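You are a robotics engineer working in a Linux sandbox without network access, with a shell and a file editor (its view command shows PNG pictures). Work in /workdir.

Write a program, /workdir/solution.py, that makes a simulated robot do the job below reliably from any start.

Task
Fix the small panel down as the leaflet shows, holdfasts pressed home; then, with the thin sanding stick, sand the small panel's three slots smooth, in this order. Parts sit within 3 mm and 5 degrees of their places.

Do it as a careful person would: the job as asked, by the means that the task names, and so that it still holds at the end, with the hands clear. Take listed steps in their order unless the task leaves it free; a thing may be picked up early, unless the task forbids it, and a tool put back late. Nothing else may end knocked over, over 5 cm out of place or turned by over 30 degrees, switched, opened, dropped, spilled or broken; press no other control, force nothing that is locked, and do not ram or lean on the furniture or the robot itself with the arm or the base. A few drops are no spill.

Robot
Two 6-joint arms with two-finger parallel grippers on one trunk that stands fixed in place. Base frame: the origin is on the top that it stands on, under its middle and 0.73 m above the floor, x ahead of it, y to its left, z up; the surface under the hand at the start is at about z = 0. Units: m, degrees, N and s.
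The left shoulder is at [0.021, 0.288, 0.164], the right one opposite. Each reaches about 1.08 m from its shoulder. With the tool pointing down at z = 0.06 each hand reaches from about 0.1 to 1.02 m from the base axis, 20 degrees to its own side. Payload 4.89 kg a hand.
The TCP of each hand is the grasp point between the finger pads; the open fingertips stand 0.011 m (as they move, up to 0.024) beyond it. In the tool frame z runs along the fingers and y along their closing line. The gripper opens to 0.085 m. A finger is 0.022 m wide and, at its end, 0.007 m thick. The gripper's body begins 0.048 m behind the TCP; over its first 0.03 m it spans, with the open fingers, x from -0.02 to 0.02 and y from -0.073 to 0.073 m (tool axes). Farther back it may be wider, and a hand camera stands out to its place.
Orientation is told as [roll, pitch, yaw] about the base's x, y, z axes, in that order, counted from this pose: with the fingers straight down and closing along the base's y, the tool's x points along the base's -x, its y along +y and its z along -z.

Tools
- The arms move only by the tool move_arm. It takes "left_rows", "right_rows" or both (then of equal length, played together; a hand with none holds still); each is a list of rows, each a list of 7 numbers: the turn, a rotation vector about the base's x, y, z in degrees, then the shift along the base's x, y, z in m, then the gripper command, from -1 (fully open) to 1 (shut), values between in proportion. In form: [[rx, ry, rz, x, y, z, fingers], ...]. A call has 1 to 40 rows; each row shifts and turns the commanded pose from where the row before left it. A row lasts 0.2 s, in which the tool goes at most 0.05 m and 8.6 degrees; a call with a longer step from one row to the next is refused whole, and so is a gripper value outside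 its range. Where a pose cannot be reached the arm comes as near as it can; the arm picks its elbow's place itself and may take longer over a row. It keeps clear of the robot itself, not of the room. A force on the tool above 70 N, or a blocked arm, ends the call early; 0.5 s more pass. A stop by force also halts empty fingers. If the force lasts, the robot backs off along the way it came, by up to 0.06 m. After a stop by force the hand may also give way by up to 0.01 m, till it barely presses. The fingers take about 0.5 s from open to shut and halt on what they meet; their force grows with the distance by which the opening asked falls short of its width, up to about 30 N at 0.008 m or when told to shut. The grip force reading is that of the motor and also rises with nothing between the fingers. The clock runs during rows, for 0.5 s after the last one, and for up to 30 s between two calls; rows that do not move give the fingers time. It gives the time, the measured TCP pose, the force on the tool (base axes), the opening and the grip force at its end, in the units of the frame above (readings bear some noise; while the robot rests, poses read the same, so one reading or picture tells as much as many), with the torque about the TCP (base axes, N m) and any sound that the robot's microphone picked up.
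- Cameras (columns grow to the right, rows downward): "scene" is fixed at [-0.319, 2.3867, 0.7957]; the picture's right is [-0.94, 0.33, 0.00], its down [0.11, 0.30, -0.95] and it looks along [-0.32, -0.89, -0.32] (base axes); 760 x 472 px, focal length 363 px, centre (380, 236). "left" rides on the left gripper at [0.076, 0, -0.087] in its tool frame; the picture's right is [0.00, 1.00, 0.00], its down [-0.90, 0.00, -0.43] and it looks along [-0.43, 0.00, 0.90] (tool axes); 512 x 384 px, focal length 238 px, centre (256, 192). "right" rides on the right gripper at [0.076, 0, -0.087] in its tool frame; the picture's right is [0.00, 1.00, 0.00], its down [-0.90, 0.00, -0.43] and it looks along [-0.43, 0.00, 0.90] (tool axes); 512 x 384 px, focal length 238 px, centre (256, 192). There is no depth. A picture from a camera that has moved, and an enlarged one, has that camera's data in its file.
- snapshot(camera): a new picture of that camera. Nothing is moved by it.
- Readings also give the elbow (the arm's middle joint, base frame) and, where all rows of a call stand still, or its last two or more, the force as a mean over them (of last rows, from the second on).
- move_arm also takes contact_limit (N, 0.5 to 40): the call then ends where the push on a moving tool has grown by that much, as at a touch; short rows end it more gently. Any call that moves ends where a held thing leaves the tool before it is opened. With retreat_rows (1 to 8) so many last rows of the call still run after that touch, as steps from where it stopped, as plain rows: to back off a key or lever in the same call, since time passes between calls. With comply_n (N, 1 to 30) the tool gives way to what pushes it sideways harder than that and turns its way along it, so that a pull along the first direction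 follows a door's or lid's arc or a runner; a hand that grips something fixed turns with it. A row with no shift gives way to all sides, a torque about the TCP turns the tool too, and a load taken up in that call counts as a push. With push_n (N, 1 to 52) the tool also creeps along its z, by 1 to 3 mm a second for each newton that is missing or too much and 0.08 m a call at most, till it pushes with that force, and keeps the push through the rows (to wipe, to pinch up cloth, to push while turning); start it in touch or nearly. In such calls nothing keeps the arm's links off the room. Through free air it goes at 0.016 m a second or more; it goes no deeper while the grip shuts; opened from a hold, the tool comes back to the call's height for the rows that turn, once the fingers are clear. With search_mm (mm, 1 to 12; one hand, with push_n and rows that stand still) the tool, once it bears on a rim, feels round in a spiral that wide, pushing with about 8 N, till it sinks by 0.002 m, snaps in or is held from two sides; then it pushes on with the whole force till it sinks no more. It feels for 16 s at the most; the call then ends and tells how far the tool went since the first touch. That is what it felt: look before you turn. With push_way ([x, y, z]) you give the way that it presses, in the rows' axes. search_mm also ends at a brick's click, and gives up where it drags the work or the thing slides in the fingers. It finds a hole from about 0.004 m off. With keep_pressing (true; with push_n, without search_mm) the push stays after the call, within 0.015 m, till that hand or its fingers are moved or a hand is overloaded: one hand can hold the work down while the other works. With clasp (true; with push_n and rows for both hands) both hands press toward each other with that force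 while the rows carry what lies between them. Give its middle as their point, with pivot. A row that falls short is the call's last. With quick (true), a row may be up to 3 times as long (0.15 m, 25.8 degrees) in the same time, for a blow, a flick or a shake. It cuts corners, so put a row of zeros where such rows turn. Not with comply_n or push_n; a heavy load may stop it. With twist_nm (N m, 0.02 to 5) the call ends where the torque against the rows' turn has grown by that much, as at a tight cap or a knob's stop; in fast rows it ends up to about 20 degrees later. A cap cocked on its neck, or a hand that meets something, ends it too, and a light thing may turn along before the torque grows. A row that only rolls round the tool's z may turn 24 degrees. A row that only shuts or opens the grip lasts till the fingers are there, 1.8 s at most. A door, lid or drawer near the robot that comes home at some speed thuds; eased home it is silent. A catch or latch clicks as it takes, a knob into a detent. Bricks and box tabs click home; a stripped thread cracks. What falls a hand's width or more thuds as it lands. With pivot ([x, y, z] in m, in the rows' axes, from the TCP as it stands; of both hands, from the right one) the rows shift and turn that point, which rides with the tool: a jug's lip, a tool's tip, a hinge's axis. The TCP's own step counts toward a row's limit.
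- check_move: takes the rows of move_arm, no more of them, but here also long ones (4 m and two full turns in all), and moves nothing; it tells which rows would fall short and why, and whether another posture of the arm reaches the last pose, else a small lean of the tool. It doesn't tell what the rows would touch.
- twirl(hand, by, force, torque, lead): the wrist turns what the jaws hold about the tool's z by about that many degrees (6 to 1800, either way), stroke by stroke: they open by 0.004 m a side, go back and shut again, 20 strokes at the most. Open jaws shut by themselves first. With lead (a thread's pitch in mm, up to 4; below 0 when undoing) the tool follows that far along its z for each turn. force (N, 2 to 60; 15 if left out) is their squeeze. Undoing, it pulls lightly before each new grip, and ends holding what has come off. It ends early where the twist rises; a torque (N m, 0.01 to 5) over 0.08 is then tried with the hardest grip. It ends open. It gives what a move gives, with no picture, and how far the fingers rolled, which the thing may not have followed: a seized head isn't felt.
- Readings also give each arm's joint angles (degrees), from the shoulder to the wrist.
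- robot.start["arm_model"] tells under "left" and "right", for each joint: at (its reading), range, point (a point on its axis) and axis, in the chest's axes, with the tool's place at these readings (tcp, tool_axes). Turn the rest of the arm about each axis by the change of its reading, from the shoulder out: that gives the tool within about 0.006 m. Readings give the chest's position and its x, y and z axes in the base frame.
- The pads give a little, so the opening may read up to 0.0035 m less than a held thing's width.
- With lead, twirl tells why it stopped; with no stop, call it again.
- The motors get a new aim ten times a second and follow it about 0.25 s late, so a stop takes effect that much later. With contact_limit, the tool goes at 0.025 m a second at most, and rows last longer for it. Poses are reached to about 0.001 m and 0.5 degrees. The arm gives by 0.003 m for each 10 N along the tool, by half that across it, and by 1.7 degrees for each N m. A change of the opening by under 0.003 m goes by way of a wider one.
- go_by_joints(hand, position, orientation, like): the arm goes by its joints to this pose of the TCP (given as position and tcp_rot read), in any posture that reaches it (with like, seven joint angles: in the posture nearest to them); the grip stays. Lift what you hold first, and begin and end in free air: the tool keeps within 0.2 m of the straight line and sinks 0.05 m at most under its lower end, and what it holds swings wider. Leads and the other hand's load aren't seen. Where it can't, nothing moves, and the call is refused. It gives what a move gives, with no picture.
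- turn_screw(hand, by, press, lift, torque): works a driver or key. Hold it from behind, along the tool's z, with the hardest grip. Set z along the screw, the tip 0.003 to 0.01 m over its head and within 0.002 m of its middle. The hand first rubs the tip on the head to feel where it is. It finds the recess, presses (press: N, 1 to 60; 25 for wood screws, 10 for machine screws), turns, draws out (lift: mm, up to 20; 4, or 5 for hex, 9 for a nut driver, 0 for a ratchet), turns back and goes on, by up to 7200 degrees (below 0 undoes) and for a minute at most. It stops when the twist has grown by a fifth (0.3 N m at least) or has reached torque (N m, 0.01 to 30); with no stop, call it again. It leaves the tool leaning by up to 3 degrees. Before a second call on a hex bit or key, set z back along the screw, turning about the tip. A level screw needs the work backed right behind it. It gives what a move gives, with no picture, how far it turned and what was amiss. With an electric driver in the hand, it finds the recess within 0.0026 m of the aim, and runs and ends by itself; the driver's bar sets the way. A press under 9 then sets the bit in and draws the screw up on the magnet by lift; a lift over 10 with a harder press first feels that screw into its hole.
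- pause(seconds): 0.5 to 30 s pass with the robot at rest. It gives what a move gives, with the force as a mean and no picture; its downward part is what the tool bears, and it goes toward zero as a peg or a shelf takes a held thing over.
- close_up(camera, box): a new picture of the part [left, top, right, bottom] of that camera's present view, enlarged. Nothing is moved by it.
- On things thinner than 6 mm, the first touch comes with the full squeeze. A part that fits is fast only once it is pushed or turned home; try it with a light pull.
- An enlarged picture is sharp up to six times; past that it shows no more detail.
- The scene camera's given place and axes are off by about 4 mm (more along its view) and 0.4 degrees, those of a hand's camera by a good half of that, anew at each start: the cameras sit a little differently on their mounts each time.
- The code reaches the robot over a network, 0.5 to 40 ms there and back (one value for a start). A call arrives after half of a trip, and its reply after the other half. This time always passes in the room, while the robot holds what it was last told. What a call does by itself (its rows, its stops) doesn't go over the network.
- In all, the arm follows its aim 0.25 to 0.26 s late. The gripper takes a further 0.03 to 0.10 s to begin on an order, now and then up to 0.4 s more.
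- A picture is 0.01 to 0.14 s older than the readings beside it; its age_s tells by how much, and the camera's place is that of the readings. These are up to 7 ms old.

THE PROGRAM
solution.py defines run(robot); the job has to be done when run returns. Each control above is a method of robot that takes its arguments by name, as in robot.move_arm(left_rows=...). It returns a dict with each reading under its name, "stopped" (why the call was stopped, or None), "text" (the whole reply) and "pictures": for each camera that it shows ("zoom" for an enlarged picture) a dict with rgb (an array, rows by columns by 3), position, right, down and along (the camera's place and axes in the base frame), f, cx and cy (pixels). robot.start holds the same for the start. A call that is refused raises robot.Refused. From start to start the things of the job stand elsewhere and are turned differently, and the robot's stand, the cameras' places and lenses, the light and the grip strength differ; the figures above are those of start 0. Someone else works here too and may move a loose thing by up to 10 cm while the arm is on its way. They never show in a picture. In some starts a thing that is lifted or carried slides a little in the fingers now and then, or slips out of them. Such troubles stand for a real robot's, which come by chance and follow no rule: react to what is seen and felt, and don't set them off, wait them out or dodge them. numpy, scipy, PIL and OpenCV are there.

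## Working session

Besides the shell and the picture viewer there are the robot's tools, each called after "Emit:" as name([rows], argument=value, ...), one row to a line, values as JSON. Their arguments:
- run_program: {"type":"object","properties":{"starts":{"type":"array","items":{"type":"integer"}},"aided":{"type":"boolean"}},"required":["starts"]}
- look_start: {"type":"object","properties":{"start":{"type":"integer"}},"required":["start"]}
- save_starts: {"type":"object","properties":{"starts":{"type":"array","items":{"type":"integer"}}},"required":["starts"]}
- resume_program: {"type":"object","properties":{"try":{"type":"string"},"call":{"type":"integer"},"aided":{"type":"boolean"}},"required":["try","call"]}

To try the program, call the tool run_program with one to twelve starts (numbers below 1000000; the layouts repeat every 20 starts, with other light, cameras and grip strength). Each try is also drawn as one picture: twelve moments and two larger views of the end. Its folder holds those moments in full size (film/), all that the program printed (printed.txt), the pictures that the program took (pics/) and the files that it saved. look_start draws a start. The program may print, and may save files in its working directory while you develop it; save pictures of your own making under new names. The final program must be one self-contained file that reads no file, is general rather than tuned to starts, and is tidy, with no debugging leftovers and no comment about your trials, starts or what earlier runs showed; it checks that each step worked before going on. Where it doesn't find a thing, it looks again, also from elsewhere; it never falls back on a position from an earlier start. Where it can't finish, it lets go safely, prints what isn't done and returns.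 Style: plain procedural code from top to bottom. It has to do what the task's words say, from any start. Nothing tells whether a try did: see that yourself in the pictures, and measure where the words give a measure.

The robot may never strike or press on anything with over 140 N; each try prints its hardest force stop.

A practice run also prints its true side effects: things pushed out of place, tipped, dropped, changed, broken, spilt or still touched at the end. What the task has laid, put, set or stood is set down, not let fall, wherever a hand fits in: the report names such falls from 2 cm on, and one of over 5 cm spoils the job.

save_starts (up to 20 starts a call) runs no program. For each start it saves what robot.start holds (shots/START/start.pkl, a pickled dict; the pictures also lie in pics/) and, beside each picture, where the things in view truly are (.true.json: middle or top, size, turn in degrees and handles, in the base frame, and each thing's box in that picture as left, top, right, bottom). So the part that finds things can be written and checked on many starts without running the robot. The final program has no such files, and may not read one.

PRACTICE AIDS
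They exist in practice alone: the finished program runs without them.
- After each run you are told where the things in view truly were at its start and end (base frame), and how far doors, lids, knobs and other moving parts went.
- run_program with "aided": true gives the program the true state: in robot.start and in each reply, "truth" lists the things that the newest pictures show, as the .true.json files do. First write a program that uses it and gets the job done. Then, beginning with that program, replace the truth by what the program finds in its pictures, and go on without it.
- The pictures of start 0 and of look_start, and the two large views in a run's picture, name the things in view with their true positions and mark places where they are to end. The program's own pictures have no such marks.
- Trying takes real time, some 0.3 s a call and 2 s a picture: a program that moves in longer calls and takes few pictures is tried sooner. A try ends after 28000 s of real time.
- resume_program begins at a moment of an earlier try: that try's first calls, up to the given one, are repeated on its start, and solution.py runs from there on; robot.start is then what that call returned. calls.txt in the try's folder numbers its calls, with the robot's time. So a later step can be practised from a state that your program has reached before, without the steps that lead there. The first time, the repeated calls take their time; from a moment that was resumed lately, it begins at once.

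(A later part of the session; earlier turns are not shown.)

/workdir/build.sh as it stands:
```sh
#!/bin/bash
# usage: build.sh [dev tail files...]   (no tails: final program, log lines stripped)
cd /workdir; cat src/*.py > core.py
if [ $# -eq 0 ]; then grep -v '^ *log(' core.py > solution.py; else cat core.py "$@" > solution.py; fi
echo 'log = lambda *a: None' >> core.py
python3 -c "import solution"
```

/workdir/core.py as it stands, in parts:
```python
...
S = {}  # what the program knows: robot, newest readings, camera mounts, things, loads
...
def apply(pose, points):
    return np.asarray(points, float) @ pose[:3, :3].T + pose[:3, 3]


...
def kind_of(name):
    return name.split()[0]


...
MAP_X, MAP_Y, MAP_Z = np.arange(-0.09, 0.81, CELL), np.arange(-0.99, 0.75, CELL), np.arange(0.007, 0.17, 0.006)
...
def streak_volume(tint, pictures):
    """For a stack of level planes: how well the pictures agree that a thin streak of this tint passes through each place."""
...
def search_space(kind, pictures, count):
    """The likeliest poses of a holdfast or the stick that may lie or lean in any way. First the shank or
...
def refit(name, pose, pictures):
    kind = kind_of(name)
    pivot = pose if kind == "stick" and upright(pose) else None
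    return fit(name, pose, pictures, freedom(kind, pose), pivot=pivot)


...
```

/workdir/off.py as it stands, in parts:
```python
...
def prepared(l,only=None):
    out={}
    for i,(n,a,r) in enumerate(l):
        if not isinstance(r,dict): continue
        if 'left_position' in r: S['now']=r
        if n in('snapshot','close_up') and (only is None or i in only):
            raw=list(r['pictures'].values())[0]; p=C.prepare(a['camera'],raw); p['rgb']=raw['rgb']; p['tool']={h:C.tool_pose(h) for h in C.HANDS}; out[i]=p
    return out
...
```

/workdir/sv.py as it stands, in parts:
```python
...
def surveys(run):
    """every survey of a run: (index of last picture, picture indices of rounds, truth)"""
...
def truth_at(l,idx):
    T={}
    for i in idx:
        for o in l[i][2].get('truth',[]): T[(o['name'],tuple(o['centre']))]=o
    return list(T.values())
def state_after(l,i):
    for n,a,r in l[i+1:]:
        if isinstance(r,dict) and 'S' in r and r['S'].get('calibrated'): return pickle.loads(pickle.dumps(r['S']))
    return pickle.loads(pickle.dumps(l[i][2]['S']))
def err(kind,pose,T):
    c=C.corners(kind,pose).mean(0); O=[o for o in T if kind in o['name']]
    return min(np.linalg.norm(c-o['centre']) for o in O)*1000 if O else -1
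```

```bash
cd /workdir && cat src/5_handling.py
```

```text
# ---------------------------------------------------------------- choosing a grip

HOVER = 0.09
LIFT = {"block": 0.026, "panel": 0.026, "holdfast": 0.035, "stick": 0.055}
WIDTH = {"block": 0.056, "panel": 0.044, "holdfast": 0.013, "stick": 0.015}
# Holdfasts and the stick are used hanging from the fingers, held by the head.
HEAD_GRASP = {"holdfast": shift(-0.004, 0, 0.12) @ DOWN, "stick": shift(z=0.158) @ DOWN}
HEAD_OPENING = 0.036


def can_pass(kind, grasp):
    """Whether a hand with this grasp leaves the other room to take the thing by its head."""
    hands = [gripper_balls(0.03), gripper_balls(HEAD_OPENING)]
    for balls, pose in zip(hands, (grasp, HEAD_GRASP[kind])):
        balls[:, :3] = apply(pose, balls[:, :3])
    return min(gap(a[a[:, 3] > 0.01], b) for a, b in (hands, hands[::-1])) > 0.006 and gap(*hands) > 0.002


def fits_round(kind, grasp, opening):
    """Whether the open gripper gets to a grasp without touching the thing itself."""
    balls = gripper_balls(opening)
    return all((depth_outside(kind, apply(grasp @ shift(z=z), balls[:, :3])) - balls[:, 3]).min() > 0.002
               for z in (0.004, -0.006, -0.016, -0.03))


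def side_grasps(kind, pose, hand, corner):
    """Ways to hold a thin thing across its length, with the fingertips just past its axis."""
    across = unit(np.cross(pose[2, :3], [0, 0, 1]))
    level = np.eye(4)
    level[:3, :3] = np.column_stack([[0, 0, 1], across, np.cross([0, 0, 1], across)])
    offsets = (0, -0.006, 0.005, -0.014, -0.03, -0.045, -0.06) + ((0.015,) if kind == "holdfast" else (-0.09, 0.03, 0.055, 0.08))
    for off, spare, lean in itertools.product(offsets, (0.021, 0.011), (0, 10, -10, 25, -25, 50, -50)):
        tip = shift(z=BALANCE[kind] + off) @ level @ turn(x=lean) @ shift(z=corner - 0.003)
        awkward = min(abs(off) * 200, 5.5) + (spare < 0.02) + np.sqrt(abs(lean)) * 0.8
        yield tip @ hand @ shift(z=-fingertip(WIDTH[kind])), WIDTH[kind] + spare, awkward


def grasps(name):
    """Ways to hold a thing: tool pose in its frame, opening beforehand, and how awkward each is."""
    kind, pose = kind_of(name), S["things"][name]
    for flip, tilt in itertools.product((0, 180), (0, 15, -15, 30, -30, 45, -45, 58, -58)):
        hand = turn(z=flip) @ turn(y=tilt) @ DOWN
        corner = 0.011 * np.sin(np.radians(abs(tilt)))
        if kind == "block":
            for x, opening in itertools.product((0, 0.02, -0.02, 0.04, -0.04), (0.074, 0.064)):
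                yield shift(x, 0, 0.047) @ hand, opening, abs(tilt) / 30 + abs(x) * 30 + (opening < 0.07)
        if kind == "panel" and abs(tilt) <= 30:
            for y in (-0.033, 0.033):
                yield shift(0, y, 0.003 + corner) @ hand @ shift(z=-fingertip(WIDTH[kind])), 0.054, abs(tilt) / 15
        if kind in HEAD_GRASP and upright(pose, 60) and abs(tilt) <= 15 and (kind == "stick" or flip == 0):
            yield HEAD_GRASP[kind] @ inverse(DOWN) @ hand, HEAD_OPENING, abs(tilt) / 5
        if kind in HEAD_GRASP and not upright(pose, 10):
            for grasp, opening, awkward in side_grasps(kind, pose, hand, corner):
                yield grasp, opening, awkward + abs(tilt) / 15


def from_the_side(kind, grasp):
    return kind in HEAD_GRASP and abs(grasp[2, 2]) < 0.9


def off_balance(kind, grasp):
    """Whether a grasp is only good for sliding a holdfast, since it would swing down if lifted."""
    return kind == "holdfast" and from_the_side(kind, grasp) and apply(grasp, (0, 0, 0.024))[2] < BALANCE[kind] - 0.024


def hover_over(pose):
    return pose @ shift(z=-HOVER)


def room_to_work(hand, name, pose, grasp, opening):
    """The room that an arm has to grip a thing of this pose, to get there and to lift it, with the other arm parked."""
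    other = np.vstack(arm_balls(OTHER[hand], parking(OTHER[hand]), OPEN)[:2])
    room, there = np.inf, pose @ grasp
    for tool, load in ((there, None), (there @ shift(z=-HOVER / 3), None), (hover_over(there), None),
                       (shift(z=LIFT[kind_of(name)]) @ there, (name, inverse(grasp)))):
        if room > 0:
            room = min(room, clearance(hand, tool, opening, S["things"] if load else [name], load, other))
    return room


def best_grasp(names, targets=(None,)):
    """The roomiest way to take one of the things so that the hand can also bring it to one of the targets:
    its score, and name, hand, grasp, opening and target (None if there is no way)."""
    best, best_score = None, -1.0
    options = [(awkward, name, grasp, opening) for name in names for grasp, opening, awkward in grasps(name)]
    for awkward, name, grasp, opening in sorted(options, key=lambda option: option[0]):
        if 0.02 - 0.004 * awkward < best_score:
            break
        kind, pose = kind_of(name), S["things"][name] @ grasp
        if from_the_side(kind, grasp):
            if pose[2, 2] > 0.1 or not fits_round(kind, grasp, opening):
                continue
            awkward += 2 * (not can_pass(kind, grasp))
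        awkward += 3 * sum(np.less(apart(pose, failed), (0.015, 12)).all() for failed in S["failed grips"])
        for hand in HANDS if 0.02 - 0.004 * awkward > best_score else ():
            room_here = room_to_work(hand, name, S["things"][name], grasp, opening)
            for target in () if room_here < 0.003 else (None,) if from_the_side(kind, grasp) else targets:
                room = room_here if target is None else min(room_here, room_to_work(hand, name, target, grasp, opening))
                reach = np.linalg.norm(pose[:3, 3] - S["shoulder"][hand])
                strain = abs(wrist_roll(hand, pose)) / 1e5 + reach / 400 + max(reach - 0.68, 0) / 16
                score = min(room, 0.02) - 0.004 * awkward - strain
                if room > 0.003 and score > best_score:
                    best, best_score = (name, hand, grasp, opening, target), score
    log("grasp", best and (best[0], best[1], (S["things"][best[0]] @ best[2])[:3, 2], best[2][:3, 3], best[3]), round(best_score, 4))
    return best_score, best


# ---------------------------------------------------------------- taking and setting down

IN_HAND = (0.5, 6, 0.5, 0.008, 0.0005, 0.005)
BY_THE_SIDE = (5, 6, 0.7, 0.008, 0.0007, 0.004)
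BY_THE_HEAD = (0.7, 6, 5, 0.005, 0.0005, 0.005)


def picture_of(hand, name):
    return look(hand, corners(name, S["things"][name], 0.02))


def check_place(name, pictures):
    """Measures a thing anew near where it was seen before."""
    known = S["things"][name]
    pose, share = refit(name, known, pictures)
    log("check", name, round(share, 2), difference(known, pose))
    if share < 0.8 * SOUGHT[kind_of(name)][1]:
        raise Trouble(f"the {kind_of(name)} is not where it was")
    S["things"][name] = pose
    return pose


def has_slipped(hand):
    return grip_width(hand) < WIDTH[kind_of(S["load"][hand][0])] - 0.005


def check_grip(hand):
    if has_slipped(hand):
        raise Trouble(f"the {kind_of(S['load'][hand][0])} has slipped out of the fingers")


def guarded(hand, goal, limit=6.0, step=0.005):
    """Goes straight towards the goal until something is touched. Tells how much of the way is left."""
    play(hand, line(tool_pose(hand), goal, step), rest=2, contact_limit=limit)
    return apart(tool_pose(hand), goal)[0]


def straight(hand, goal):
    stopped = play(hand, line(tool_pose(hand), goal, 0.012), rest=2)["stopped"]
    if stopped:
        raise Trouble(f"the {hand} hand was stopped: {stopped}")


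def hold(hand, name, pose):
    """Notes that a hand holds a thing of this pose. The pads set a thin thing's axis midway between them,
    and the stick's flat sides along them."""
    held = inverse(tool_pose(hand)) @ pose
    if kind_of(name) in HEAD_GRASP:
        along = unit(held[:3, 2] * [1, 0, 1])
        sides = [s * way for s in (-1, 1) for way in (np.array([0, 1, 0]), np.cross([0, 1, 0], along))]
        across = max(sides, key=held[:3, 0].dot) if name == "stick" else unit(np.cross(held[:3, 1], along))
        held[:3] = np.column_stack([across, np.cross(along, across), along, held[:3, 3] * [1, 0, 1]])
    S["load"][hand] = name, held


def squeeze(hand, name, pose):
    """Shuts the fingers on a thing that has this pose, and checks that they hold it."""
    width = set_opening(hand, 0.0)
    if not -0.005 < width - WIDTH[kind_of(name)] < 0.0045:
        raise Trouble(f"the fingers did not get hold of the {kind_of(name)}")
    hold(hand, name, pose)
    S["things"].pop(name, None)


def measure_load(hand, give=IN_HAND):
    """Measures how a thing sits in the fingers: with the hand's own camera, a thin one with both cameras."""
    check_grip(hand)
    name, pose = S["load"][hand][0], load_pose(hand)
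    pictures, pivot = [look(hand)], tool_pose(hand) @ shift(z=0.015)
    if kind_of(name) in HEAD_GRASP:
        pictures.append(look(OTHER[hand], corners(name, pose, 0.015)))
    fitted, share = fit(name, pose, pictures, give, pivot=pivot)
    for swing in (10, -10, 20, -20) if share < 0.65 else ():
        other = fit(name, pivot @ turn(y=swing) @ inverse(pivot) @ pose, pictures, give, pivot=pivot)
        fitted, share = other if other[1] > share + 0.1 else (fitted, share)
    log("in hand", name, round(share, 2), difference(pose, fitted))
    if share < 0.35:
        raise Trouble(f"the {kind_of(name)} does not sit in the fingers as it should")
    hold(hand, name, fitted)


def grip(name, hand, grasp, opening):
    """Goes over a thing, measures it from close by and grips it."""
    kind = kind_of(name)
    park(OTHER[hand])
    S["opening"][hand] = OPEN
    hover = hover_over(S["things"][name] @ grasp)
    pictures = []
    if kind in HEAD_GRASP:
        lookout = max((shift(z=0.05) @ hover @ shift(y=side) for side in (-0.06, 0.06)), key=lambda pose: clearance(hand, pose, OPEN))
        travel(hand, lookout)
        pictures.append(picture_of(hand, name))
    travel(hand, hover)
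    goal = check_place(name, pictures + [picture_of(hand, name)]) @ grasp
    set_opening(hand, opening)
    settle(hand, hover_over(goal))
    deeper = 0.0065 * from_the_side(kind, grasp)  # a thin thing is gripped as deep as the fingers can go
    if guarded(hand, goal @ shift(z=deeper), 4.0) > max(deeper + 0.001, 0.0035):
        raise Trouble(f"the fingers touched something on their way to the {kind}")
    settle(hand, tool_pose(hand) @ shift(z=-0.0012) if S["now"]["stopped"] else goal @ shift(z=deeper))
    share = fit(name, S["things"][name], [look(hand)], (1, 1, 3, 0.004, 0.004, 0.001), 0.004)[1]
    log("before closing", round(share, 2))
    if share < 0.35:
        raise Trouble(f"the {kind} is not between the fingers")
    squeeze(hand, name, S["things"][name])
    S["stick taken"] |= kind == "stick"


def within_bounds(x, y):
    """Whether a place is on the bench and in easy reach."""
    return 0.19 < x < 0.6 and abs(y - S["things"]["board"][1, 3]) < 0.52 and np.hypot(x - 0.06, abs(y) - 0.42) > 0.29


def first_free(hand, ways):
    """The first of these ways, each a list of tool poses, that leaves hand and load no less room than they have."""
    start, other = shift(z=0.0015) @ tool_pose(hand), robot_balls(OTHER[hand])

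    def room(tool):
        return clearance(hand, tool, grip_width(hand), load=S["load"][hand], other=other)

    least = min(room(start) - 0.002, 0.006)
    for stops in ways:
        if all(room(tool) > least for a, b in zip([start] + stops, stops) for tool in line(a, b, 0.006)):
            log("way", difference(start, stops[0]))
            return stops
    release(hand, grip_width(hand) + 0.01)
    raise Trouble("there is no way out for the gripped thing")


def slide_clear(hand):
    """Slides a gripped thing to where there is more room round its middle, and lets go."""
    (name, held), start = S["load"][hand], shift(z=0.0015) @ tool_pose(hand)
    options = []
    for distance, bearing, angle in itertools.product((0.02, 0.04, 0.07, 0.1, 0.14), np.arange(12) * np.pi / 6, (0, -25, 25)):
        goal = shift(*start[:3, 3] + [distance * np.cos(bearing), distance * np.sin(bearing), 0]) @ turn(z=angle) @ shift(*-start[:3, 3]) @ start
        middle = apply(goal @ held, (0, 0, BALANCE[kind_of(name)]))
        if within_bounds(*middle[:2]):
            headroom = room_around(chain(middle, middle + [0, 0, 0.25], np.linspace(0, 0.06, 6), 6), ())
            options.append((min(headroom, 0.05) - distance / 6 - abs(angle) / 5000, [goal]))
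    guarded(hand, first_free(hand, [way for _, way in sorted(options, key=lambda option: -option[0])])[0], 5.0)
    guarded(hand, shift(z=-tool_pose(hand)[2, 3]) @ tool_pose(hand), 4.0, 0.003)
    release(hand, 0.025)


def draw_out(hand):
    """Draws a thin thing out from under or between others, as far as is needed to lift it."""
    start, along = shift(z=0.0015) @ tool_pose(hand), load_pose(hand)[:3, 2]
    ways = [along, -along] + [np.array([np.cos(bearing), np.sin(bearing), 0.04]) for bearing in np.arange(12) * np.pi / 6]
    outs = [start] + [shift(*distance * way) @ start for distance in (0.02, 0.045, 0.075, 0.11) for way in ways]
    out = first_free(hand, [[out, shift(z=0.09) @ out] for out in outs])[0]
    if out is not start:
        guarded(hand, out, 8.0)


def take(names, targets=(None,)):
    """Lifts one of these things, in a grip that serves for one of the targets. Gives hand, opening and target."""
    for _ in range(3):
        choice = best_grasp(names, targets)[1]
        if not choice:
            break
        name, hand, grasp, opening, target = choice
        kind = kind_of(name)
        S["failed grips"].append(S["things"][name] @ grasp)  # until it has worked
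        grip(name, hand, grasp, opening)
        if off_balance(kind, grasp):
            slide_clear(hand)
            continue
        if kind in HEAD_GRASP:
            draw_out(hand)
        straight(hand, shift(z=LIFT[kind]) @ tool_pose(hand))
        check_grip(hand)
        S["failed grips"].pop()
        if kind not in HEAD_GRASP:
            measure_load(hand)
        return hand, opening, target
    raise Trouble(f"there is no way to grip the {kind_of(names[0])}")


def release(hand, opening):
    """Opens the fingers and draws the hand back along them."""
    if S["load"][hand]:
        S["things"][S["load"][hand][0]] = load_pose(hand)
    S["load"][hand] = None
    set_opening(hand, opening)
    straight(hand, hover_over(tool_pose(hand)))


def carry(hand, pose):
    travel(hand, pose @ inverse(S["load"][hand][1]))


def line_up(hand, pose):
    stopped = settle(hand, pose @ inverse(S["load"][hand][1]))["stopped"]
    if stopped:
        raise Trouble(f"the {hand} hand was stopped: {stopped}")


def height_over(hand, target):
    return load_pose(hand)[2, 3] - target[2, 3]


def lower(hand, target, height, limit=10.0):
    """Lets the load down onto its seat from some height above. Tells how far above it the load stays."""
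    line_up(hand, shift(z=height) @ target)
    guarded(hand, shift(z=-height - 0.004) @ tool_pose(hand), limit)
    check_grip(hand)
    log("lowered", difference(target, load_pose(hand)))
    return height_over(hand, target)


def let_into_hole(hand, target, height):
    """Lets a hanging load down into its hole from some height above its seat, and tells whether it went in.
    If its tip meets the rim, the hand feels for the hole at places further and further round about."""
    if lower(hand, target, height, 4.0) < 0.01:
        return True
    rim = height_over(hand, target)
    for k in range(1, 32):
        straight(hand, shift(z=rim + 0.004 - height_over(hand, target)) @ tool_pose(hand))
        radius, angle = 0.0006 * np.sqrt(k), GOLDEN_ANGLE * k
        line_up(hand, shift(radius * np.cos(angle), radius * np.sin(angle), rim + 0.003) @ target)
        guarded(hand, shift(z=-0.008) @ tool_pose(hand), 4.0, 0.001)
        check_grip(hand)
        log("probed", k, difference(target, load_pose(hand))[1])
        if height_over(hand, target) < rim - 0.003:
            guarded(hand, shift(z=-height_over(hand, target) - 0.004) @ tool_pose(hand), 8.0, 0.003)
            log("lowered", difference(target, load_pose(hand)))
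            break
    return height_over(hand, target) < 0.01


def free_spot(hand):
    """The nearest pose at which the hand can lay its load on bare bench, with room all round."""
    name, held = S["load"][hand]
    kind, pose = kind_of(name), load_pose(hand)
    if kind not in HEAD_GRASP:
        rests = [np.eye(4)]
    elif by_the_head(hand):
        rests = [shift(z=0.007) @ turn(y=70) @ turn(z=angle) for angle in (0, 180)]
    else:
        rests = [shift(z=0.008) @ turn(x=90) @ turn(z=angle) for angle in range(0, 360, 180 if kind == "holdfast" else 90)]
        rests = [min(rests, key=lambda rest: (rest @ inverse(held))[2, 2])]
    options, middle = [], SKIN[kind].mean(0)
    for x, y, angle, rest in itertools.product(np.arange(0.2, 0.51, 0.04), np.arange(-0.48, 0.49, 0.04), range(0, 360, 30), rests):
        spot = shift(x, y) @ turn(z=angle) @ rest
        if within_bounds(*apply(spot, middle)[:2]):
            options.append((apart(pose, spot) @ np.array([1, 0.001]), spot))
    options.sort(key=lambda option: option[0])
    for wanted in (0.06, 0.035, 0.015):
        for _, spot in options:
            points = apply(spot, SKIN[kind][::5]) * [1, 1, 0] + [0, 0, 0.01]
            if (room_around(np.column_stack([points, np.zeros(len(points))]), ()) > wanted
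                    and room_to_work(hand, name, spot, inverse(held), WIDTH[kind] + 0.02) > wanted / 4):
                return spot
    raise Trouble(f"there is no room to lay the {kind} down")


def lay_down(hand):
    """Sets the load down on bare bench and lets go of it."""
    spot = as_if(S["things"] | parts_to_be(), free_spot, hand)
    S["laid down"].add(S["load"][hand][0])
    log("lay down", spot[:3, 3])
    park(OTHER[hand])
    carry(hand, shift(z=0.06) @ spot)
    guarded(hand, shift(z=-0.07) @ tool_pose(hand))
    check_grip(hand)
    release(hand, grip_width(hand) + 0.016)


# ---------------------------------------------------------------- from hand to hand

def by_the_head(hand):
    return S["load"][hand][1][2, 2] < -0.9


def meeting_place(giver):
    """A pose for the load at which the other hand can take it by its head: near, low and over bare bench."""
    kind, grasp, taker = kind_of(S["load"][giver][0]), inverse(S["load"][giver][1]), OTHER[giver]
    options = []
    for x, y, z, lean, spin in itertools.product((0.28, 0.35, 0.42), np.arange(-0.3, 0.31, 0.1), (0.15, 0.2, 0.26),
                                                 (0, 25, 50), range(0, 360, 30)):
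        pose = shift(x, y, z) @ turn(x=-lean * SIDE[taker]) @ turn(z=spin) @ shift(z=-BALANCE[kind])
        giving = pose @ grasp
        if giving[1, 2] * SIDE[giver] < -0.3 and giving[2, 2] < 0.05:
            rolls = wrist_roll(giver, giving), wrist_roll(taker, pose @ HEAD_GRASP[kind]), wrist_roll(giver, tool_pose(giver))
            bare = min(room_around(np.array([[x, y, 0.02, 0]]), ()), 0.07)
            effort = (abs(rolls[0] - rolls[2]) + abs(rolls[1])) / 3000 + abs(giving[0, 2]) / 20 + abs(lean - 25) / 1000
            options.append((z + effort + apart(giving, tool_pose(giver))[0] / 10 - 2 * bare, pose))
    for _, pose in sorted(options, key=lambda option: option[0]):
        ways = {giver: (pose @ grasp, WIDTH[kind]), taker: (pose @ HEAD_GRASP[kind], HEAD_OPENING)}
        balls = {hand: np.vstack(arm_balls(hand, *ways[hand])[:2]) for hand in HANDS}
        if all(clearance(hand, hover_over(ways[hand][0]), OPEN, other=balls[OTHER[hand]]) > 0.02
               and clearance(hand, *ways[hand], other=balls[OTHER[hand]][len(gripper_balls(OPEN)):]) > 0.015
               and clearance(hand, *ways[hand], load=S["load"][hand], other=MAST) > 0.03 for hand in HANDS):
            log("meeting", pose[:3, 3], pose[:3, 2], pose[:3, 0])
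            return pose
    raise Trouble(f"there is no place to pass the {kind} from hand to hand")


def hand_over(giver):
    """Passes the load to the other hand, which takes it by its head. Gives that hand."""
    taker, name = OTHER[giver], S["load"][giver][0]
    kind = kind_of(name)
    carry(giver, meeting_place(giver))
    travel(taker, hover_over(load_pose(giver) @ HEAD_GRASP[kind]))
    measure_load(giver, BY_THE_SIDE)
    goal = load_pose(giver) @ HEAD_GRASP[kind]
    set_opening(taker, HEAD_OPENING)
    settle(taker, hover_over(goal))
    if guarded(taker, goal, 4.0) > 0.004:
        straight(taker, hover_over(goal))
        raise Trouble(f"the fingers touched something on their way to the {kind}'s head")
    settle(taker, goal)
    squeeze(taker, name, load_pose(giver))
    S["load"][giver] = None
    release(giver, 0.05)
    set_opening(giver, OPEN)
    measure_load(taker, BY_THE_HEAD)
    park(giver)
    return taker


def take_by_the_head(names, targets=(None,)):
    """Takes up one of these holdfasts, or the stick, so that it hangs from the fingers. Gives the hand."""
    for _ in range(3):
        hand = take(names, targets)[0]
        name, held = S["load"][hand]
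        if by_the_head(hand):
            return hand
        if can_pass(kind_of(name), inverse(held)):
            return hand_over(hand)
        lay_down(hand)
    raise Trouble(f"the {kind_of(names[0])} cannot be passed from hand to hand")


def watch_load(hand):
    """Brings the other hand's camera to the side of a hanging load."""
    watch(OTHER[hand], S["load"][hand][0], apply(load_pose(hand), [[0, 0, 0], [0, 0, 0.08]]), side_views(OTHER[hand]))
```

```bash
cd /workdir && cat src/6_job.py; cat dev/keep.py dev/rec.py; cat sv.py off.py
```

```text
# ---------------------------------------------------------------- fixing the panel down

def move_aside(names):
    """Puts one of these things on a roomy part of the bench."""
    lay_down(take(names)[0])


def in_the_way(name, kind):
    """Whether a thing lies where a part of this kind has to come down."""
    points = apply(S["things"][name], SKIN[kind_of(name)])
    return over_board(name) and any(depth_outside(kind, apply(inverse(seat), points) * [1, 1, 0]).min() < 0.012
                                    for seat in free_seats(kind))


def hemmed_in(name, least):
    """Whether a holdfast that can be gripped now will be much harder to grip once the panel lies on its blocks."""
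    staying = {other: pose for other, pose in S["things"].items() if other in (name, "stick") or kind_of(other) not in WIDTH}
    later = as_if(staying | parts_to_be(), best_grasp, [name])[0]
    return name not in S["laid down"] and later < 0.004 and best_grasp([name])[0] > max(later + 0.004, least)


def set_part(kind):
    """Puts a block on its pins, or the panel on the blocks."""
    names = [name for name in loose(kind) if over_board(name)] or loose(kind)
    if sum(over_board(name) for name in names) > 1 or not best_grasp(names, free_seats(kind))[1]:
        return move_aside(names)
    hand, opening, target = take(names, free_seats(kind))
    name = S["load"][hand][0]
    carry(hand, shift(z=0.045) @ target)
    for _ in range(3):
        measure_load(hand)
        if lower(hand, target, 0.028) < 0.017:
            play(hand, [tool_pose(hand)], rest=6, push_n=15, push_way=[0, 0, -1])
        log("pushed", difference(target, load_pose(hand)))
        if height_over(hand, target) < 0.005:
            break
        straight(hand, shift(z=0.04 - height_over(hand, target)) @ tool_pose(hand))
    else:
        raise Trouble(f"the {kind} does not go down onto its seat")
    release(hand, opening)
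    S["things"][name] = target
    set_opening(hand, OPEN)
    check_place(name, [picture_of(hand, name)])
    if not in_place(name):
        raise Trouble(f"the {kind} does not sit in its place")


def press_home(hand, name):
    """Presses on a holdfast's head with the shut fingertips, then tries it with a light pull."""
    pose = S["things"][name]
    top = shift(*apply(pose, (0, 0, SHANK_LENGTH + fingertip(0)))) @ turn(z=heading(pose)) @ DOWN
    set_opening(hand, 0.0)
    settle(hand, shift(z=0.012) @ top)
    if abs(guarded(hand, shift(z=-0.008) @ top, 4.0) - 0.008) > 0.005:
        raise Trouble("the fingertips did not meet the holdfast's head")
    play(hand, [tool_pose(hand)], rest=9, push_n=30)
    straight(hand, shift(z=0.015) @ tool_pose(hand))
    set_opening(hand, HEAD_OPENING)
    guarded(hand, pose @ HEAD_GRASP["holdfast"])
    set_opening(hand, 0.0)
    fast = guarded(hand, shift(z=0.007) @ tool_pose(hand), 6.0) > 0.004
    if not fast:
        guarded(hand, shift(z=-0.01) @ tool_pose(hand), 10.0)
    release(hand, HEAD_OPENING)
    return fast


def fasten(name, hand=None):
    """Presses home a holdfast that stands in its hole."""
    pose = S["things"][name]
    if not hand:
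        hand = max(HANDS, key=lambda either: SIDE[either] * (inverse(work_frame()) @ pose)[1, 3])
        park(OTHER[hand])
        travel(hand, hover_over(pose @ HEAD_GRASP["holdfast"]))
        watch(OTHER[hand], name, apply(pose, [[0, 0, 0.05], [0, 0, 0.12]]), side_views(OTHER[hand]))
    check_place(name, [picture_of(either, name) for either in HANDS])
    if not in_place(name):
        raise Trouble("the holdfast does not stand right in its hole")
    if not (press_home(hand, name) or press_home(hand, name)):
        raise Trouble("the holdfast does not hold fast")
    check_place(name, [picture_of(either, name) for either in HANDS])
    log("seated", [difference(seat, S["things"][name]) for seat in seats("holdfast") if apart(seat, S["things"][name])[0] < 0.05])
    if not in_place(name):
        raise Trouble("the holdfast does not sit in its place")
    S["fast"].add(name)


def set_holdfast():
    """Takes a holdfast up, stands it in its hole with the pad on the panel, and presses it home."""
    hand = take_by_the_head([name for name in loose("holdfast") if over_board(name)] or loose("holdfast"))
    name = S["load"][hand][0]
    target = max(free_seats("holdfast"), key=lambda pose: SIDE[hand] * pose[1, 3])
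    carry(hand, shift(z=0.085) @ target)
    straight(hand, shift(z=-0.05) @ tool_pose(hand))
    watch_load(hand)
    for _ in range(3):
        measure_load(hand, BY_THE_HEAD)
        line_up(hand, shift(z=0.03) @ target)
        measure_load(hand, BY_THE_HEAD)
        if let_into_hole(hand, target, 0.028):
            break
        straight(hand, shift(z=0.035 - height_over(hand, target)) @ tool_pose(hand))
    else:
        raise Trouble("the holdfast does not go into its hole")
    release(hand, HEAD_OPENING)
    fasten(name, hand)


# ---------------------------------------------------------------- sanding

RUB = 4.0  # push on a wall, N
STROKE = (-0.041, -0.007)  # lowest and highest place of the stick's tip, from the panel's underside
WANDER = 0.036  # how far the stick goes towards each end of a slot
MOST_INSPECTIONS = 3


def panel_frame():
    """The panel's pose, turned so that its axes run like the board's."""
    pose = S["things"]["panel"]
    return pose if pose[:3, 0] @ work_frame()[:3, 0] > 0 else pose @ turn(z=180)


def rub_wall(hand, slot, side):
    """Rubs a wall with strokes along the stick, wandering from end to end and dwelling at the ends."""
    panel = panel_frame()
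    push = {"push_n": RUB, "push_way": [*map(float, side * panel[:3, 1])]}
    for passes, way in enumerate((1, -1, 1)):
        here = apply(inverse(panel) @ load_pose(hand), (0, 0, 0.04)) - (0, 0, 0.04)
        across = here[1] if passes else slot + side * (SLOT_HALF_WIDTH - PAPER_RADIUS)
        heights = np.resize([STROKE[0], np.mean(STROKE), STROKE[1], np.mean(STROKE)], 40)
        places = [(-way * WANDER * np.cos(angle), across, z) for angle, z in zip(np.linspace(0, np.pi, 40), heights)]
        poses = [shift(*panel[:3, :3] @ (place - here)) @ tool_pose(hand) for place in places]
        if not passes:
            straight(hand, poses[0])
            play(hand, [tool_pose(hand)], rest=5, **push)
            poses = [shift(*difference(poses[0], tool_pose(hand))[1]) @ pose for pose in poses]
        stopped = play(hand, poses, **push)["stopped"]
        check_grip(hand)
        beyond = side * (apply(inverse(panel) @ load_pose(hand), (0, 0, 0.04))[1] - slot)
        log("rubbed", slot, side, round(beyond, 4), S["now"][hand + "_wrist_torque"])
        if stopped or not 0 < beyond < 0.014:
            raise Trouble(f"the stick did not run along the wall: {stopped or 'it was not felt where it should be'}")


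def put_stick_back(hand):
    """Stands the stick in its hole in the tool stand."""
    park(OTHER[hand])
    homes = [stick_home(S["things"]["stand"]) @ turn(z=angle) for angle in (0, 180, 90, 270)]
    rooms = [min(room_to_work(hand, "stick", home, inverse(S["load"][hand][1]), HEAD_OPENING), 0.02) for home in homes]
    spin = inverse(homes[0]) @ homes[np.argmax(rooms)]
    carry(hand, shift(z=0.075) @ homes[0] @ spin)
    watch_load(hand)
    for _ in range(3):
        home = stick_home(check_place("stand", [picture_of(either, "stand") for either in HANDS])) @ spin
        measure_load(hand, BY_THE_HEAD)
        line_up(hand, shift(z=0.048) @ home)
        measure_load(hand, BY_THE_HEAD)
        if let_into_hole(hand, home, 0.048):
            break
        straight(hand, shift(z=0.075 - height_over(hand, home)) @ tool_pose(hand))
    else:
        raise Trouble("the stick does not go into its stand")
    release(hand, HEAD_OPENING)
    S["things"]["stick"] = home
    check_place("stick", [picture_of(either, "stick") for either in HANDS])


def stick_at_home():
    stick, stand = (S["things"].get(name) for name in ("stick", "stand"))
    return stick is not None and stand is not None and apart(stick, stick_home(stand))[0] < 0.006 and upright(stick, 6)


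def sand():
    """Takes the stick, sands the walls that are rough, and puts the stick back."""
    ways = [panel_frame() @ shift(z=PANEL_HEIGHT + 0.018) @ turn(z=angle) for angle in (0, 180)]
    hand = take_by_the_head(["stick"], ways)
    grasp = inverse(S["load"][hand][1])
    way = max(ways, key=lambda pose: min(room_to_work(hand, "stick", pose, grasp, 0.015), 0.03) - abs(wrist_roll(hand, pose @ grasp)) / 1e5)
    watching = False
    for slot in sorted({slot for slot, _ in S["rough"]}, key=lambda slot: SIDE[hand] * slot):
        above = shift(*(slot * panel_frame()[:3, 1])) @ way
        inside = shift(z=STROKE[0] - PANEL_HEIGHT - 0.018) @ above
        if watching:
            straight(hand, above @ inverse(S["load"][hand][1]))
        else:
            carry(hand, above)
            watch_load(hand)
            watching = True
        measure_load(hand, BY_THE_HEAD)
        line_up(hand, above)
        if guarded(hand, inside @ inverse(S["load"][hand][1]), 4.0) > 0.004:
            raise Trouble("the stick did not go into the slot")
        for side in (-1, 1):
            if (slot, side) in S["rough"]:
                rub_wall(hand, slot, side)
                S["rough"].remove((slot, side))
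        straight(hand, inside @ inverse(S["load"][hand][1]))
        straight(hand, above @ inverse(S["load"][hand][1]))
    put_stick_back(hand)


def fibres(picture, slot, side):
    """The share of a wall that raised fibres cover. They show as small light specks."""
    xs, zs = np.meshgrid(np.arange(-0.045, 0.045, 0.00025), np.arange(0, PANEL_HEIGHT, 0.00025))
    wall = apply(panel_frame(), np.dstack([xs, np.full_like(xs, slot + side * SLOT_HALF_WIDTH), zs]))
    brightness = cv2.GaussianBlur(sample(picture["log"], project(picture, wall)).mean(2), (0, 0), 1)
    specks = cv2.morphologyEx(brightness, cv2.MORPH_TOPHAT, np.ones((11, 11))) > 0.15
    return specks[(abs(xs) < 0.04) & (abs(zs - PANEL_HEIGHT / 2) < 0.0065)].mean()


def inspect():
    """Looks at all six walls from close by and notes those that are still rough."""
    rough = []
    for hand in HANDS:
        side = -SIDE[hand]
        park(OTHER[hand])
        walls = {slot: apply(panel_frame(), box((-0.05, 0.05), (slot + side * SLOT_HALF_WIDTH,), (0, PANEL_HEIGHT))) for slot in SLOTS}
        watch(hand, "panel", apply(panel_frame(), [[0, slot, PANEL_HEIGHT + 0.003] for slot in SLOTS]),
              [(distance, 90 * SIDE[hand] + yaw, 35) for distance in (0.3, 0.36, 0.44) for yaw in (0, -15, 15)])
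        check_place("panel", [picture_of(hand, "panel")])
        shares = {slot: fibres(look(hand, walls[slot]), slot, side) for slot in SLOTS}
        log("fibres", side, shares)
        rough += [(slot, side) for slot in SLOTS if shares[slot] > 0.002]
    S["rough"], S["inspected"] = rough, not rough
    S["inspections"] += 1


# ---------------------------------------------------------------- the job

def next_step():
    """The step that is due, given where things are: function and arguments. None when the job is done."""
    for kind in ("block", "panel"):
        if loose(kind):
            others = [name for other in WIDTH if other != kind for name in (named if other == "panel" else loose)(other)]
            first = ([name for name in others if in_the_way(name, kind)]
                     or [name for name in loose("holdfast") if hemmed_in(name, 0.004 if kind == "block" else -1)])
            return (move_aside, first) if first else (set_part, kind)
    for name in named("holdfast"):
        if in_place(name) and name not in S["fast"]:
            return fasten, name
    if loose("holdfast"):
        return (set_holdfast,)
    if S["inspections"] == MOST_INSPECTIONS:
        return None
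    if S["rough"] or not stick_at_home():
        return (sand,)
    return None if S["inspected"] else (inspect,)


def free_hands():
    """Takes both hands up and away from what they are near, and sets down what they hold."""
    for hand in HANDS:
        if S["load"][hand] and has_slipped(hand):
            S["load"][hand] = None
        if not S["load"][hand]:
            if tool_pose(hand)[2, 3] < 0.26:
                set_opening(hand, min(max(grip_width(hand) + 0.01, 0.025), OPEN))
                guarded(hand, hover_over(tool_pose(hand)), 15.0)
            set_opening(hand, OPEN)
    for hand in HANDS:
        if S["load"][hand]:
            if clearance(hand, tool_pose(hand), grip_width(hand), load=S["load"][hand], other=MAST) < 0.01:
                guarded(hand, shift(z=0.07) @ tool_pose(hand), 15.0)
            lay_down(hand)


def work():
    """Does step after step until the job is done."""
    for _ in range(20):
        step = next_step()
        log("STEP", step and (step[0].__name__, step[1:]))
        if not step:
            return
        step[0](*step[1:])
    raise Trouble("the steps do not lead to the end")


def give_up():
    """Leaves both hands empty and clear, as far as they can get."""
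    for hand in HANDS:
        with suppress(Trouble):
            free_hands()
        with suppress(Trouble):
            if S["load"][hand]:
                guarded(hand, shift(z=-0.4) @ tool_pose(hand))
                release(hand, grip_width(hand) + 0.016)
            park(hand)


def not_done():
    """The parts of the job that are not done, in words."""
    parts = {"putting the blocks on their pins": sum(map(in_place, named("block"))) == 2,
             "laying the panel on the blocks": any(map(in_place, named("panel"))),
             "pressing both holdfasts home": len(S["fast"]) == 2,
             "sanding the slots smooth": S["inspected"],
             "putting the stick back": not S["stick taken"] or stick_at_home()}
    return [words for words, done in parts.items() if not done]


def run(robot):
    begin(robot)
    for _ in range(15):
        try:
            free_hands()
            survey()
            work()
            for hand in HANDS:
                park(hand)
            break
        except Trouble as why:
            print(f"Trying again, because {why}.")
            log("TROUBLE", why)
    else:
        give_up()
    if not_done():
        print("Not done: " + ", ".join(not_done()) + ".")
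    else:
        print("The panel is fixed down, its slots are smooth and the stick is back in its stand.")

import pickle
def keep(tag):
    pickle.dump({k: v for k, v in S.items() if k not in ('robot', 'now')}, open(tag + '.pkl', 'wb')); log('KEPT', tag)


import pickle as _pk, time as _time, traceback as _tb
class _Rec:
    def __init__(s, robot):
        s.r = robot; s.start = robot.start; s.Refused = robot.Refused; s.f = open('log.pkl', 'wb'); s.n = 0
        s.put('start', {}, robot.start)
    def put(s, name, a, r):
        r = dict(r) if isinstance(r, dict) else r
        if isinstance(r, dict) and r.get('pictures'):
            r['pictures'] = {k: dict(v, rgb=cv2.imencode('.png', v['rgb'])[1]) for k, v in r['pictures'].items()}
        if name in ('snapshot', 'close_up') and isinstance(r, dict): r['S'] = {k: v for k, v in S.items() if k not in ('robot', 'now')}
        _pk.dump((name, a, r), s.f); s.f.flush()
    def __getattr__(s, name):
        def f(**a):
            s.n += 1
            try: r = getattr(s.r, name)(**a)
            except s.r.Refused as e:
                s.put(name, a, 'REFUSED ' + str(e)); raise
            s.put(name, a, r); return r
        return f
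_logf = []
def log(*a):
    if not _logf: _logf.append(open('dev.txt', 'w'))
    np.set_printoptions(precision=4, suppress=True, linewidth=200)
    print('[%s]' % getattr(S.get('robot'), 'n', ''), *a, file=_logf[0], flush=True)
_run = run
def run(robot):
    try: _run(_Rec(robot))
    except Exception:
        log(_tb.format_exc()); print('CRASH', _tb.format_exc()[-300:])
from off import *
def surveys(run):
    """every survey of a run: (index of last picture, picture indices of rounds, truth)"""
    l=load(run); init(l); out=[]; cur=[]
    for i,(n,a,r) in enumerate(l):
        if 'left_position' in r if isinstance(r,dict) else False: S['now']=r
        if n=='snapshot' and abs(r['pictures'][a['camera']]['position'][2]-0.5)<0.02 and not any(r['S']['load'].values()):
            if cur and (i-cur[-1]>8 or len(cur)==14): out.append(cur); cur=[]
            cur.append(i)
    out.append(cur)
    return l,[c for c in out if len(c)>=7]
def truth_at(l,idx):
    T={}
    for i in idx:
        for o in l[i][2].get('truth',[]): T[(o['name'],tuple(o['centre']))]=o
    return list(T.values())
def state_after(l,i):
    for n,a,r in l[i+1:]:
        if isinstance(r,dict) and 'S' in r and r['S'].get('calibrated'): return pickle.loads(pickle.dumps(r['S']))
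    return pickle.loads(pickle.dumps(l[i][2]['S']))
def err(kind,pose,T):
    c=C.corners(kind,pose).mean(0); O=[o for o in T if kind in o['name']]
    return min(np.linalg.norm(c-o['centre']) for o in O)*1000 if O else -1
from lg import *
import core as C, numpy as np, time
from ds import truth_of
from core import S
np.set_printoptions(precision=4,suppress=True,linewidth=200)
def init(l):
    st=l[0][2]
    S.update({'stick taken':False,'load':{h:None for h in C.HANDS}},now=st,things={},opening={h:C.OPEN for h in C.HANDS},mount={h:np.eye(4) for h in C.HANDS})
    S["shoulder"]={h:np.add(st["arm_model"][h]["point"][0],st["chest position"]) for h in C.HANDS}
def prepared(l,only=None):
    out={}
    for i,(n,a,r) in enumerate(l):
        if not isinstance(r,dict): continue
        if 'left_position' in r: S['now']=r
        if n in('snapshot','close_up') and (only is None or i in only):
            raw=list(r['pictures'].values())[0]; p=C.prepare(a['camera'],raw); p['rgb']=raw['rgb']; p['tool']={h:C.tool_pose(h) for h in C.HANDS}; out[i]=p
    return out
def draw(p,items,k=2,reach=0.0025,mask=True):
    im=p['rgb'].copy()
    if mask: im[p['free']<0.99]=(im[p['free']<0.99]*0.7+[0,0,70]).astype(np.uint8)
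    im=cv2.resize(im,None,fx=k,fy=k,interpolation=cv2.INTER_CUBIC)
    for kind,pose in items:
        pts,n,e,cl,sc=C.find_edges(kind,pose,p,reach)
        if not len(pts): continue
        uv=C.project(p,C.apply(pose,pts))
        for a,b,c in zip(uv,e,cl):
            a=tuple(np.rint((a+.5)*k-.5).astype(int)); b=tuple(np.rint((b+.5)*k-.5).astype(int))
            if c: cv2.line(im,a,b,(255,255,0),1)
            cv2.circle(im,a,1,(0,255,0) if c else (255,0,0),-1)
    return im
def survey(s):
    l=load(glob.glob(f'runs/00[567]_start{s}')[0]); init(l); return list(prepared(l).values()),truth_of(l)
def mounts_from(run):
    import re
    t=[x for x in open(run+'/dev.txt') if '] board' in x][0]
    a=[np.array(eval(m)) for m in re.findall(r'array\((\[[^]]*\])\)',t)]
    S['mount']={h:C.shift(*a[2*k+1])@C.turn(*a[2*k]) for k,h in enumerate(C.HANDS)}
def at(l,i,*more):
    """state as of picture call i; gives prepared pictures"""
    if 'S' in l[i][2]: S.update(pickle.loads(pickle.dumps(l[i][2]['S'])))
    return list(prepared(l[:max((i,)+more)+1],{i,*more}).values())
```

```bash
cd /workdir && cat t14.py && ./build.sh dev/keep.py dev/rec.py && cat > t17.py <<'EOF'
import os; os.environ['OMP_NUM_THREADS']='1'
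from sv import *
import sys
from scipy.ndimage import maximum_filter
for a in sys.argv[1:]:
    run,k=a.split(':'); k=int(k); l,sv=surveys('runs/'+run); idx=sv[k]
    st=state_after(l,idx[-1]); S.update(st); P=list(prepared(l[:idx[-1]+1],set(idx[:7])).values()); T=truth_at(l,idx)
    S['load']={h:None for h in C.HANDS}; S['stick taken']=l[idx[0]][2]['S']['stick taken']
    known=dict(S['things'])
    print(run,{n:p[:3,3].round(3).tolist() for n,p in known.items()})
    S['things']={n:p for n,p in known.items() if C.kind_of(n) not in('holdfast','stick')}
    vol=C.streak_volume('holdfast',P)
    corner, cell = np.array([C.MAP_X[0], C.MAP_Y[0], C.MAP_Z[0]]), np.array([C.CELL, C.CELL, 0.006])
    peaks = np.argwhere((vol == maximum_filter(vol, 5)) & (vol > 0.1)); v=vol[tuple(peaks.T)]; o=np.argsort(-v); peaks=peaks[o]*cell+corner; v=v[o]
    print(len(peaks),v[[0,10,50,100,249]])
    for n in known:
        if 'holdfast' in n:
            line=C.apply(known[n],np.linspace((0,0,0),(0,0,.12),13))
            d=np.linalg.norm(peaks[:,None]-line,axis=2).min(1); near=np.where(d<0.01)[0]
            print(n,near[:5],v[near[:5]], C.map_coordinates(vol,((line-corner)/cell).T,order=1,mode='nearest').round(2))
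    ps=C.search_space('holdfast',P,14)
    for p in ps: 
        f,sh=C.refit('holdfast',p,P); print(p[:3,3].round(3),p[:3,2].round(2),round(sh,2),'%.0f'%err('holdfast',f,T))
    im=(np.clip(vol.max(2),0,1)*255).astype(np.uint8); im0=(np.clip(vol[...,0],0,1)*255).astype(np.uint8)
    cv2.imwrite('v/a_%s.png'%run,cv2.resize(np.vstack([im[::-1,::-1],im0[::-1,::-1]]),None,fx=1.5,fy=1.5))
EOF
python3 t17.py 018_start12:0 > o1.txt & python3 t17.py 018_start13:0 > o2.txt; wait; cat o1.txt o2.txt
```

```text
from sv import *
import sys
for a in sys.argv[1:]:
    run,kind,*which=a.split(':'); l,sv=surveys('runs/'+run)
    for k,idx in enumerate(sv):
        if which and str(k) not in which: continue
        st=state_after(l,idx[-1]); S.update(st); P=list(prepared(l[:idx[-1]+1],set(idx[:7])).values()); T=truth_at(l,idx)
        S['load']={h:None for h in C.HANDS}
        for n in C.loose(kind): del S['things'][n]
        t=time.time(); G=C.search_space(kind,P,10); t1=time.time()-t
        R=[C.refit(kind,g,P) for g in G]
        print(run,k,idx[0],'%.0f+%.0fs'%(t1,time.time()-t-t1),' '.join('%d>%d:%d%s'%(err(kind,g,T),err(kind,p,T),s*100,'T'*C.taken(kind,p,0.004)) for g,(p,s) in zip(G,R)),flush=True)
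018_start12 {'board': [0.335, -0.003, 0.025], 'leaflet': [0.644, -0.823, 0.0], 'leaflet 2': [0.63, 0.108, 0.0], 'stand': [0.536, -0.301, 0.0], 'panel': [0.326, 0.324, 0.0], 'block': [0.368, -0.323, 0.0], 'block 2': [0.085, -0.133, 0.0], 'holdfast': [0.33, -0.486, 0.009], 'holdfast 2': [0.202, -0.481, 0.007], 'stick': [0.565, -0.231, 0.008]}
7551 [0.8    0.8    0.7692 0.7692 0.7692]
holdfast [145 178 323 382 399] [0.7692 0.7692 0.7273 0.7273 0.7273] [0.51 0.72 0.68 0.65 0.63 0.58 0.6  0.59 0.62 0.65 0.67 0.71 0.73]
holdfast 2 [1565 1566 1567 1570 1883] [0.6667 0.6667 0.6667 0.6667 0.6667] [0.53 0.57 0.57 0.57 0.56 0.56 0.55 0.54 0.53 0.45 0.47 0.51 0.62]
[ 0.331 -0.481  0.006] [0.94 0.34 0.01] 0.97 2
[ 0.447 -0.439  0.007] [-0.94 -0.34 -0.01] 0.54 37
[0.405 0.336 0.001] [-0.4  -0.85  0.33] 0.45 745
[0.355 0.231 0.041] [ 0.4   0.85 -0.33] 0.45 714
[0.369 0.262 0.001] [-0.03  0.19  0.98] 0.33 685
[0.366 0.285 0.122] [ 0.03 -0.19 -0.98] 0.62 727
[0.392 0.301 0.003] [-0.37 -0.58  0.72] 0.28 714
[0.347 0.229 0.092] [ 0.37  0.58 -0.72] 0.44 723
[0.354 0.252 0.002] [0.58 0.79 0.16] 0.27 741
[0.426 0.349 0.022] [-0.58 -0.79 -0.16] 0.51 736
[0.317 0.228 0.012] [ 0.87 -0.49  0.07] 0.45 627
[0.423 0.168 0.021] [-0.87  0.49 -0.07] 0.3 655
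[0.328 0.177 0.019] [1. 0. 0.] 0.39 612
[0.451 0.177 0.019] [-1. -0.  0.] 0.31 613
018_start13 {'board': [0.335, -0.054, 0.025], 'leaflet': [0.652, -0.029, 0.0], 'stand': [0.455, -0.351, 0.0], 'panel': [0.348, 0.268, 0.0], 'block': [0.293, -0.375, 0.0], 'block 2': [0.269, -0.284, 0.0], 'holdfast': [0.382, -0.536, 0.009], 'holdfast 2': [0.608, -0.343, 0.009], 'stick': [0.476, -0.28, 0.008]}
7441 [0.8    0.8    0.8    0.7692 0.7692]
holdfast [1133 1134 1135 1136 1137] [0.7273 0.7273 0.7273 0.7273 0.7273] [0.56 0.7  0.7  0.68 0.66 0.63 0.61 0.59 0.57 0.51 0.57 0.56 0.63]
holdfast 2 [457 458 459 629 631] [0.7692 0.7692 0.7692 0.7692 0.7692] [0.58 0.66 0.68 0.68 0.71 0.7  0.69 0.69 0.56 0.6  0.59 0.61 0.73]
[0.407 0.324 0.001] [ 0.09 -0.9   0.42] 0.44 701
[0.417 0.213 0.053] [-0.09  0.9  -0.42] 0.51 682
[0.341 0.313 0.   ] [ 0.16 -0.91  0.38] 0.52 707
[0.361 0.201 0.048] [-0.16  0.91 -0.38] 0.5 682
[0.402 0.326 0.   ] [ 0.23 -0.95  0.19] 0.6 699
[0.431 0.209 0.023] [-0.23  0.95 -0.19] 0.56 674
[0.357 0.213 0.018] [-0.18  0.98  0.04] 0.28 705
[0.335 0.334 0.024] [ 0.18 -0.98 -0.04] 0.55 707
[0.359 0.223 0.   ] [-0.2   0.83  0.53] 0.49 670
[0.334 0.324 0.065] [ 0.2  -0.83 -0.53] 0.59 697
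[0.423 0.234 0.001] [-0.19  0.96  0.2 ] 0.34 698
[0.399 0.353 0.026] [ 0.19 -0.96 -0.2 ] 0.68 691
[0.278 0.289 0.001] [ 0.05 -0.85  0.52] 0.49 714
[0.285 0.185 0.065] [-0.05  0.85 -0.52] 0.57 692
```

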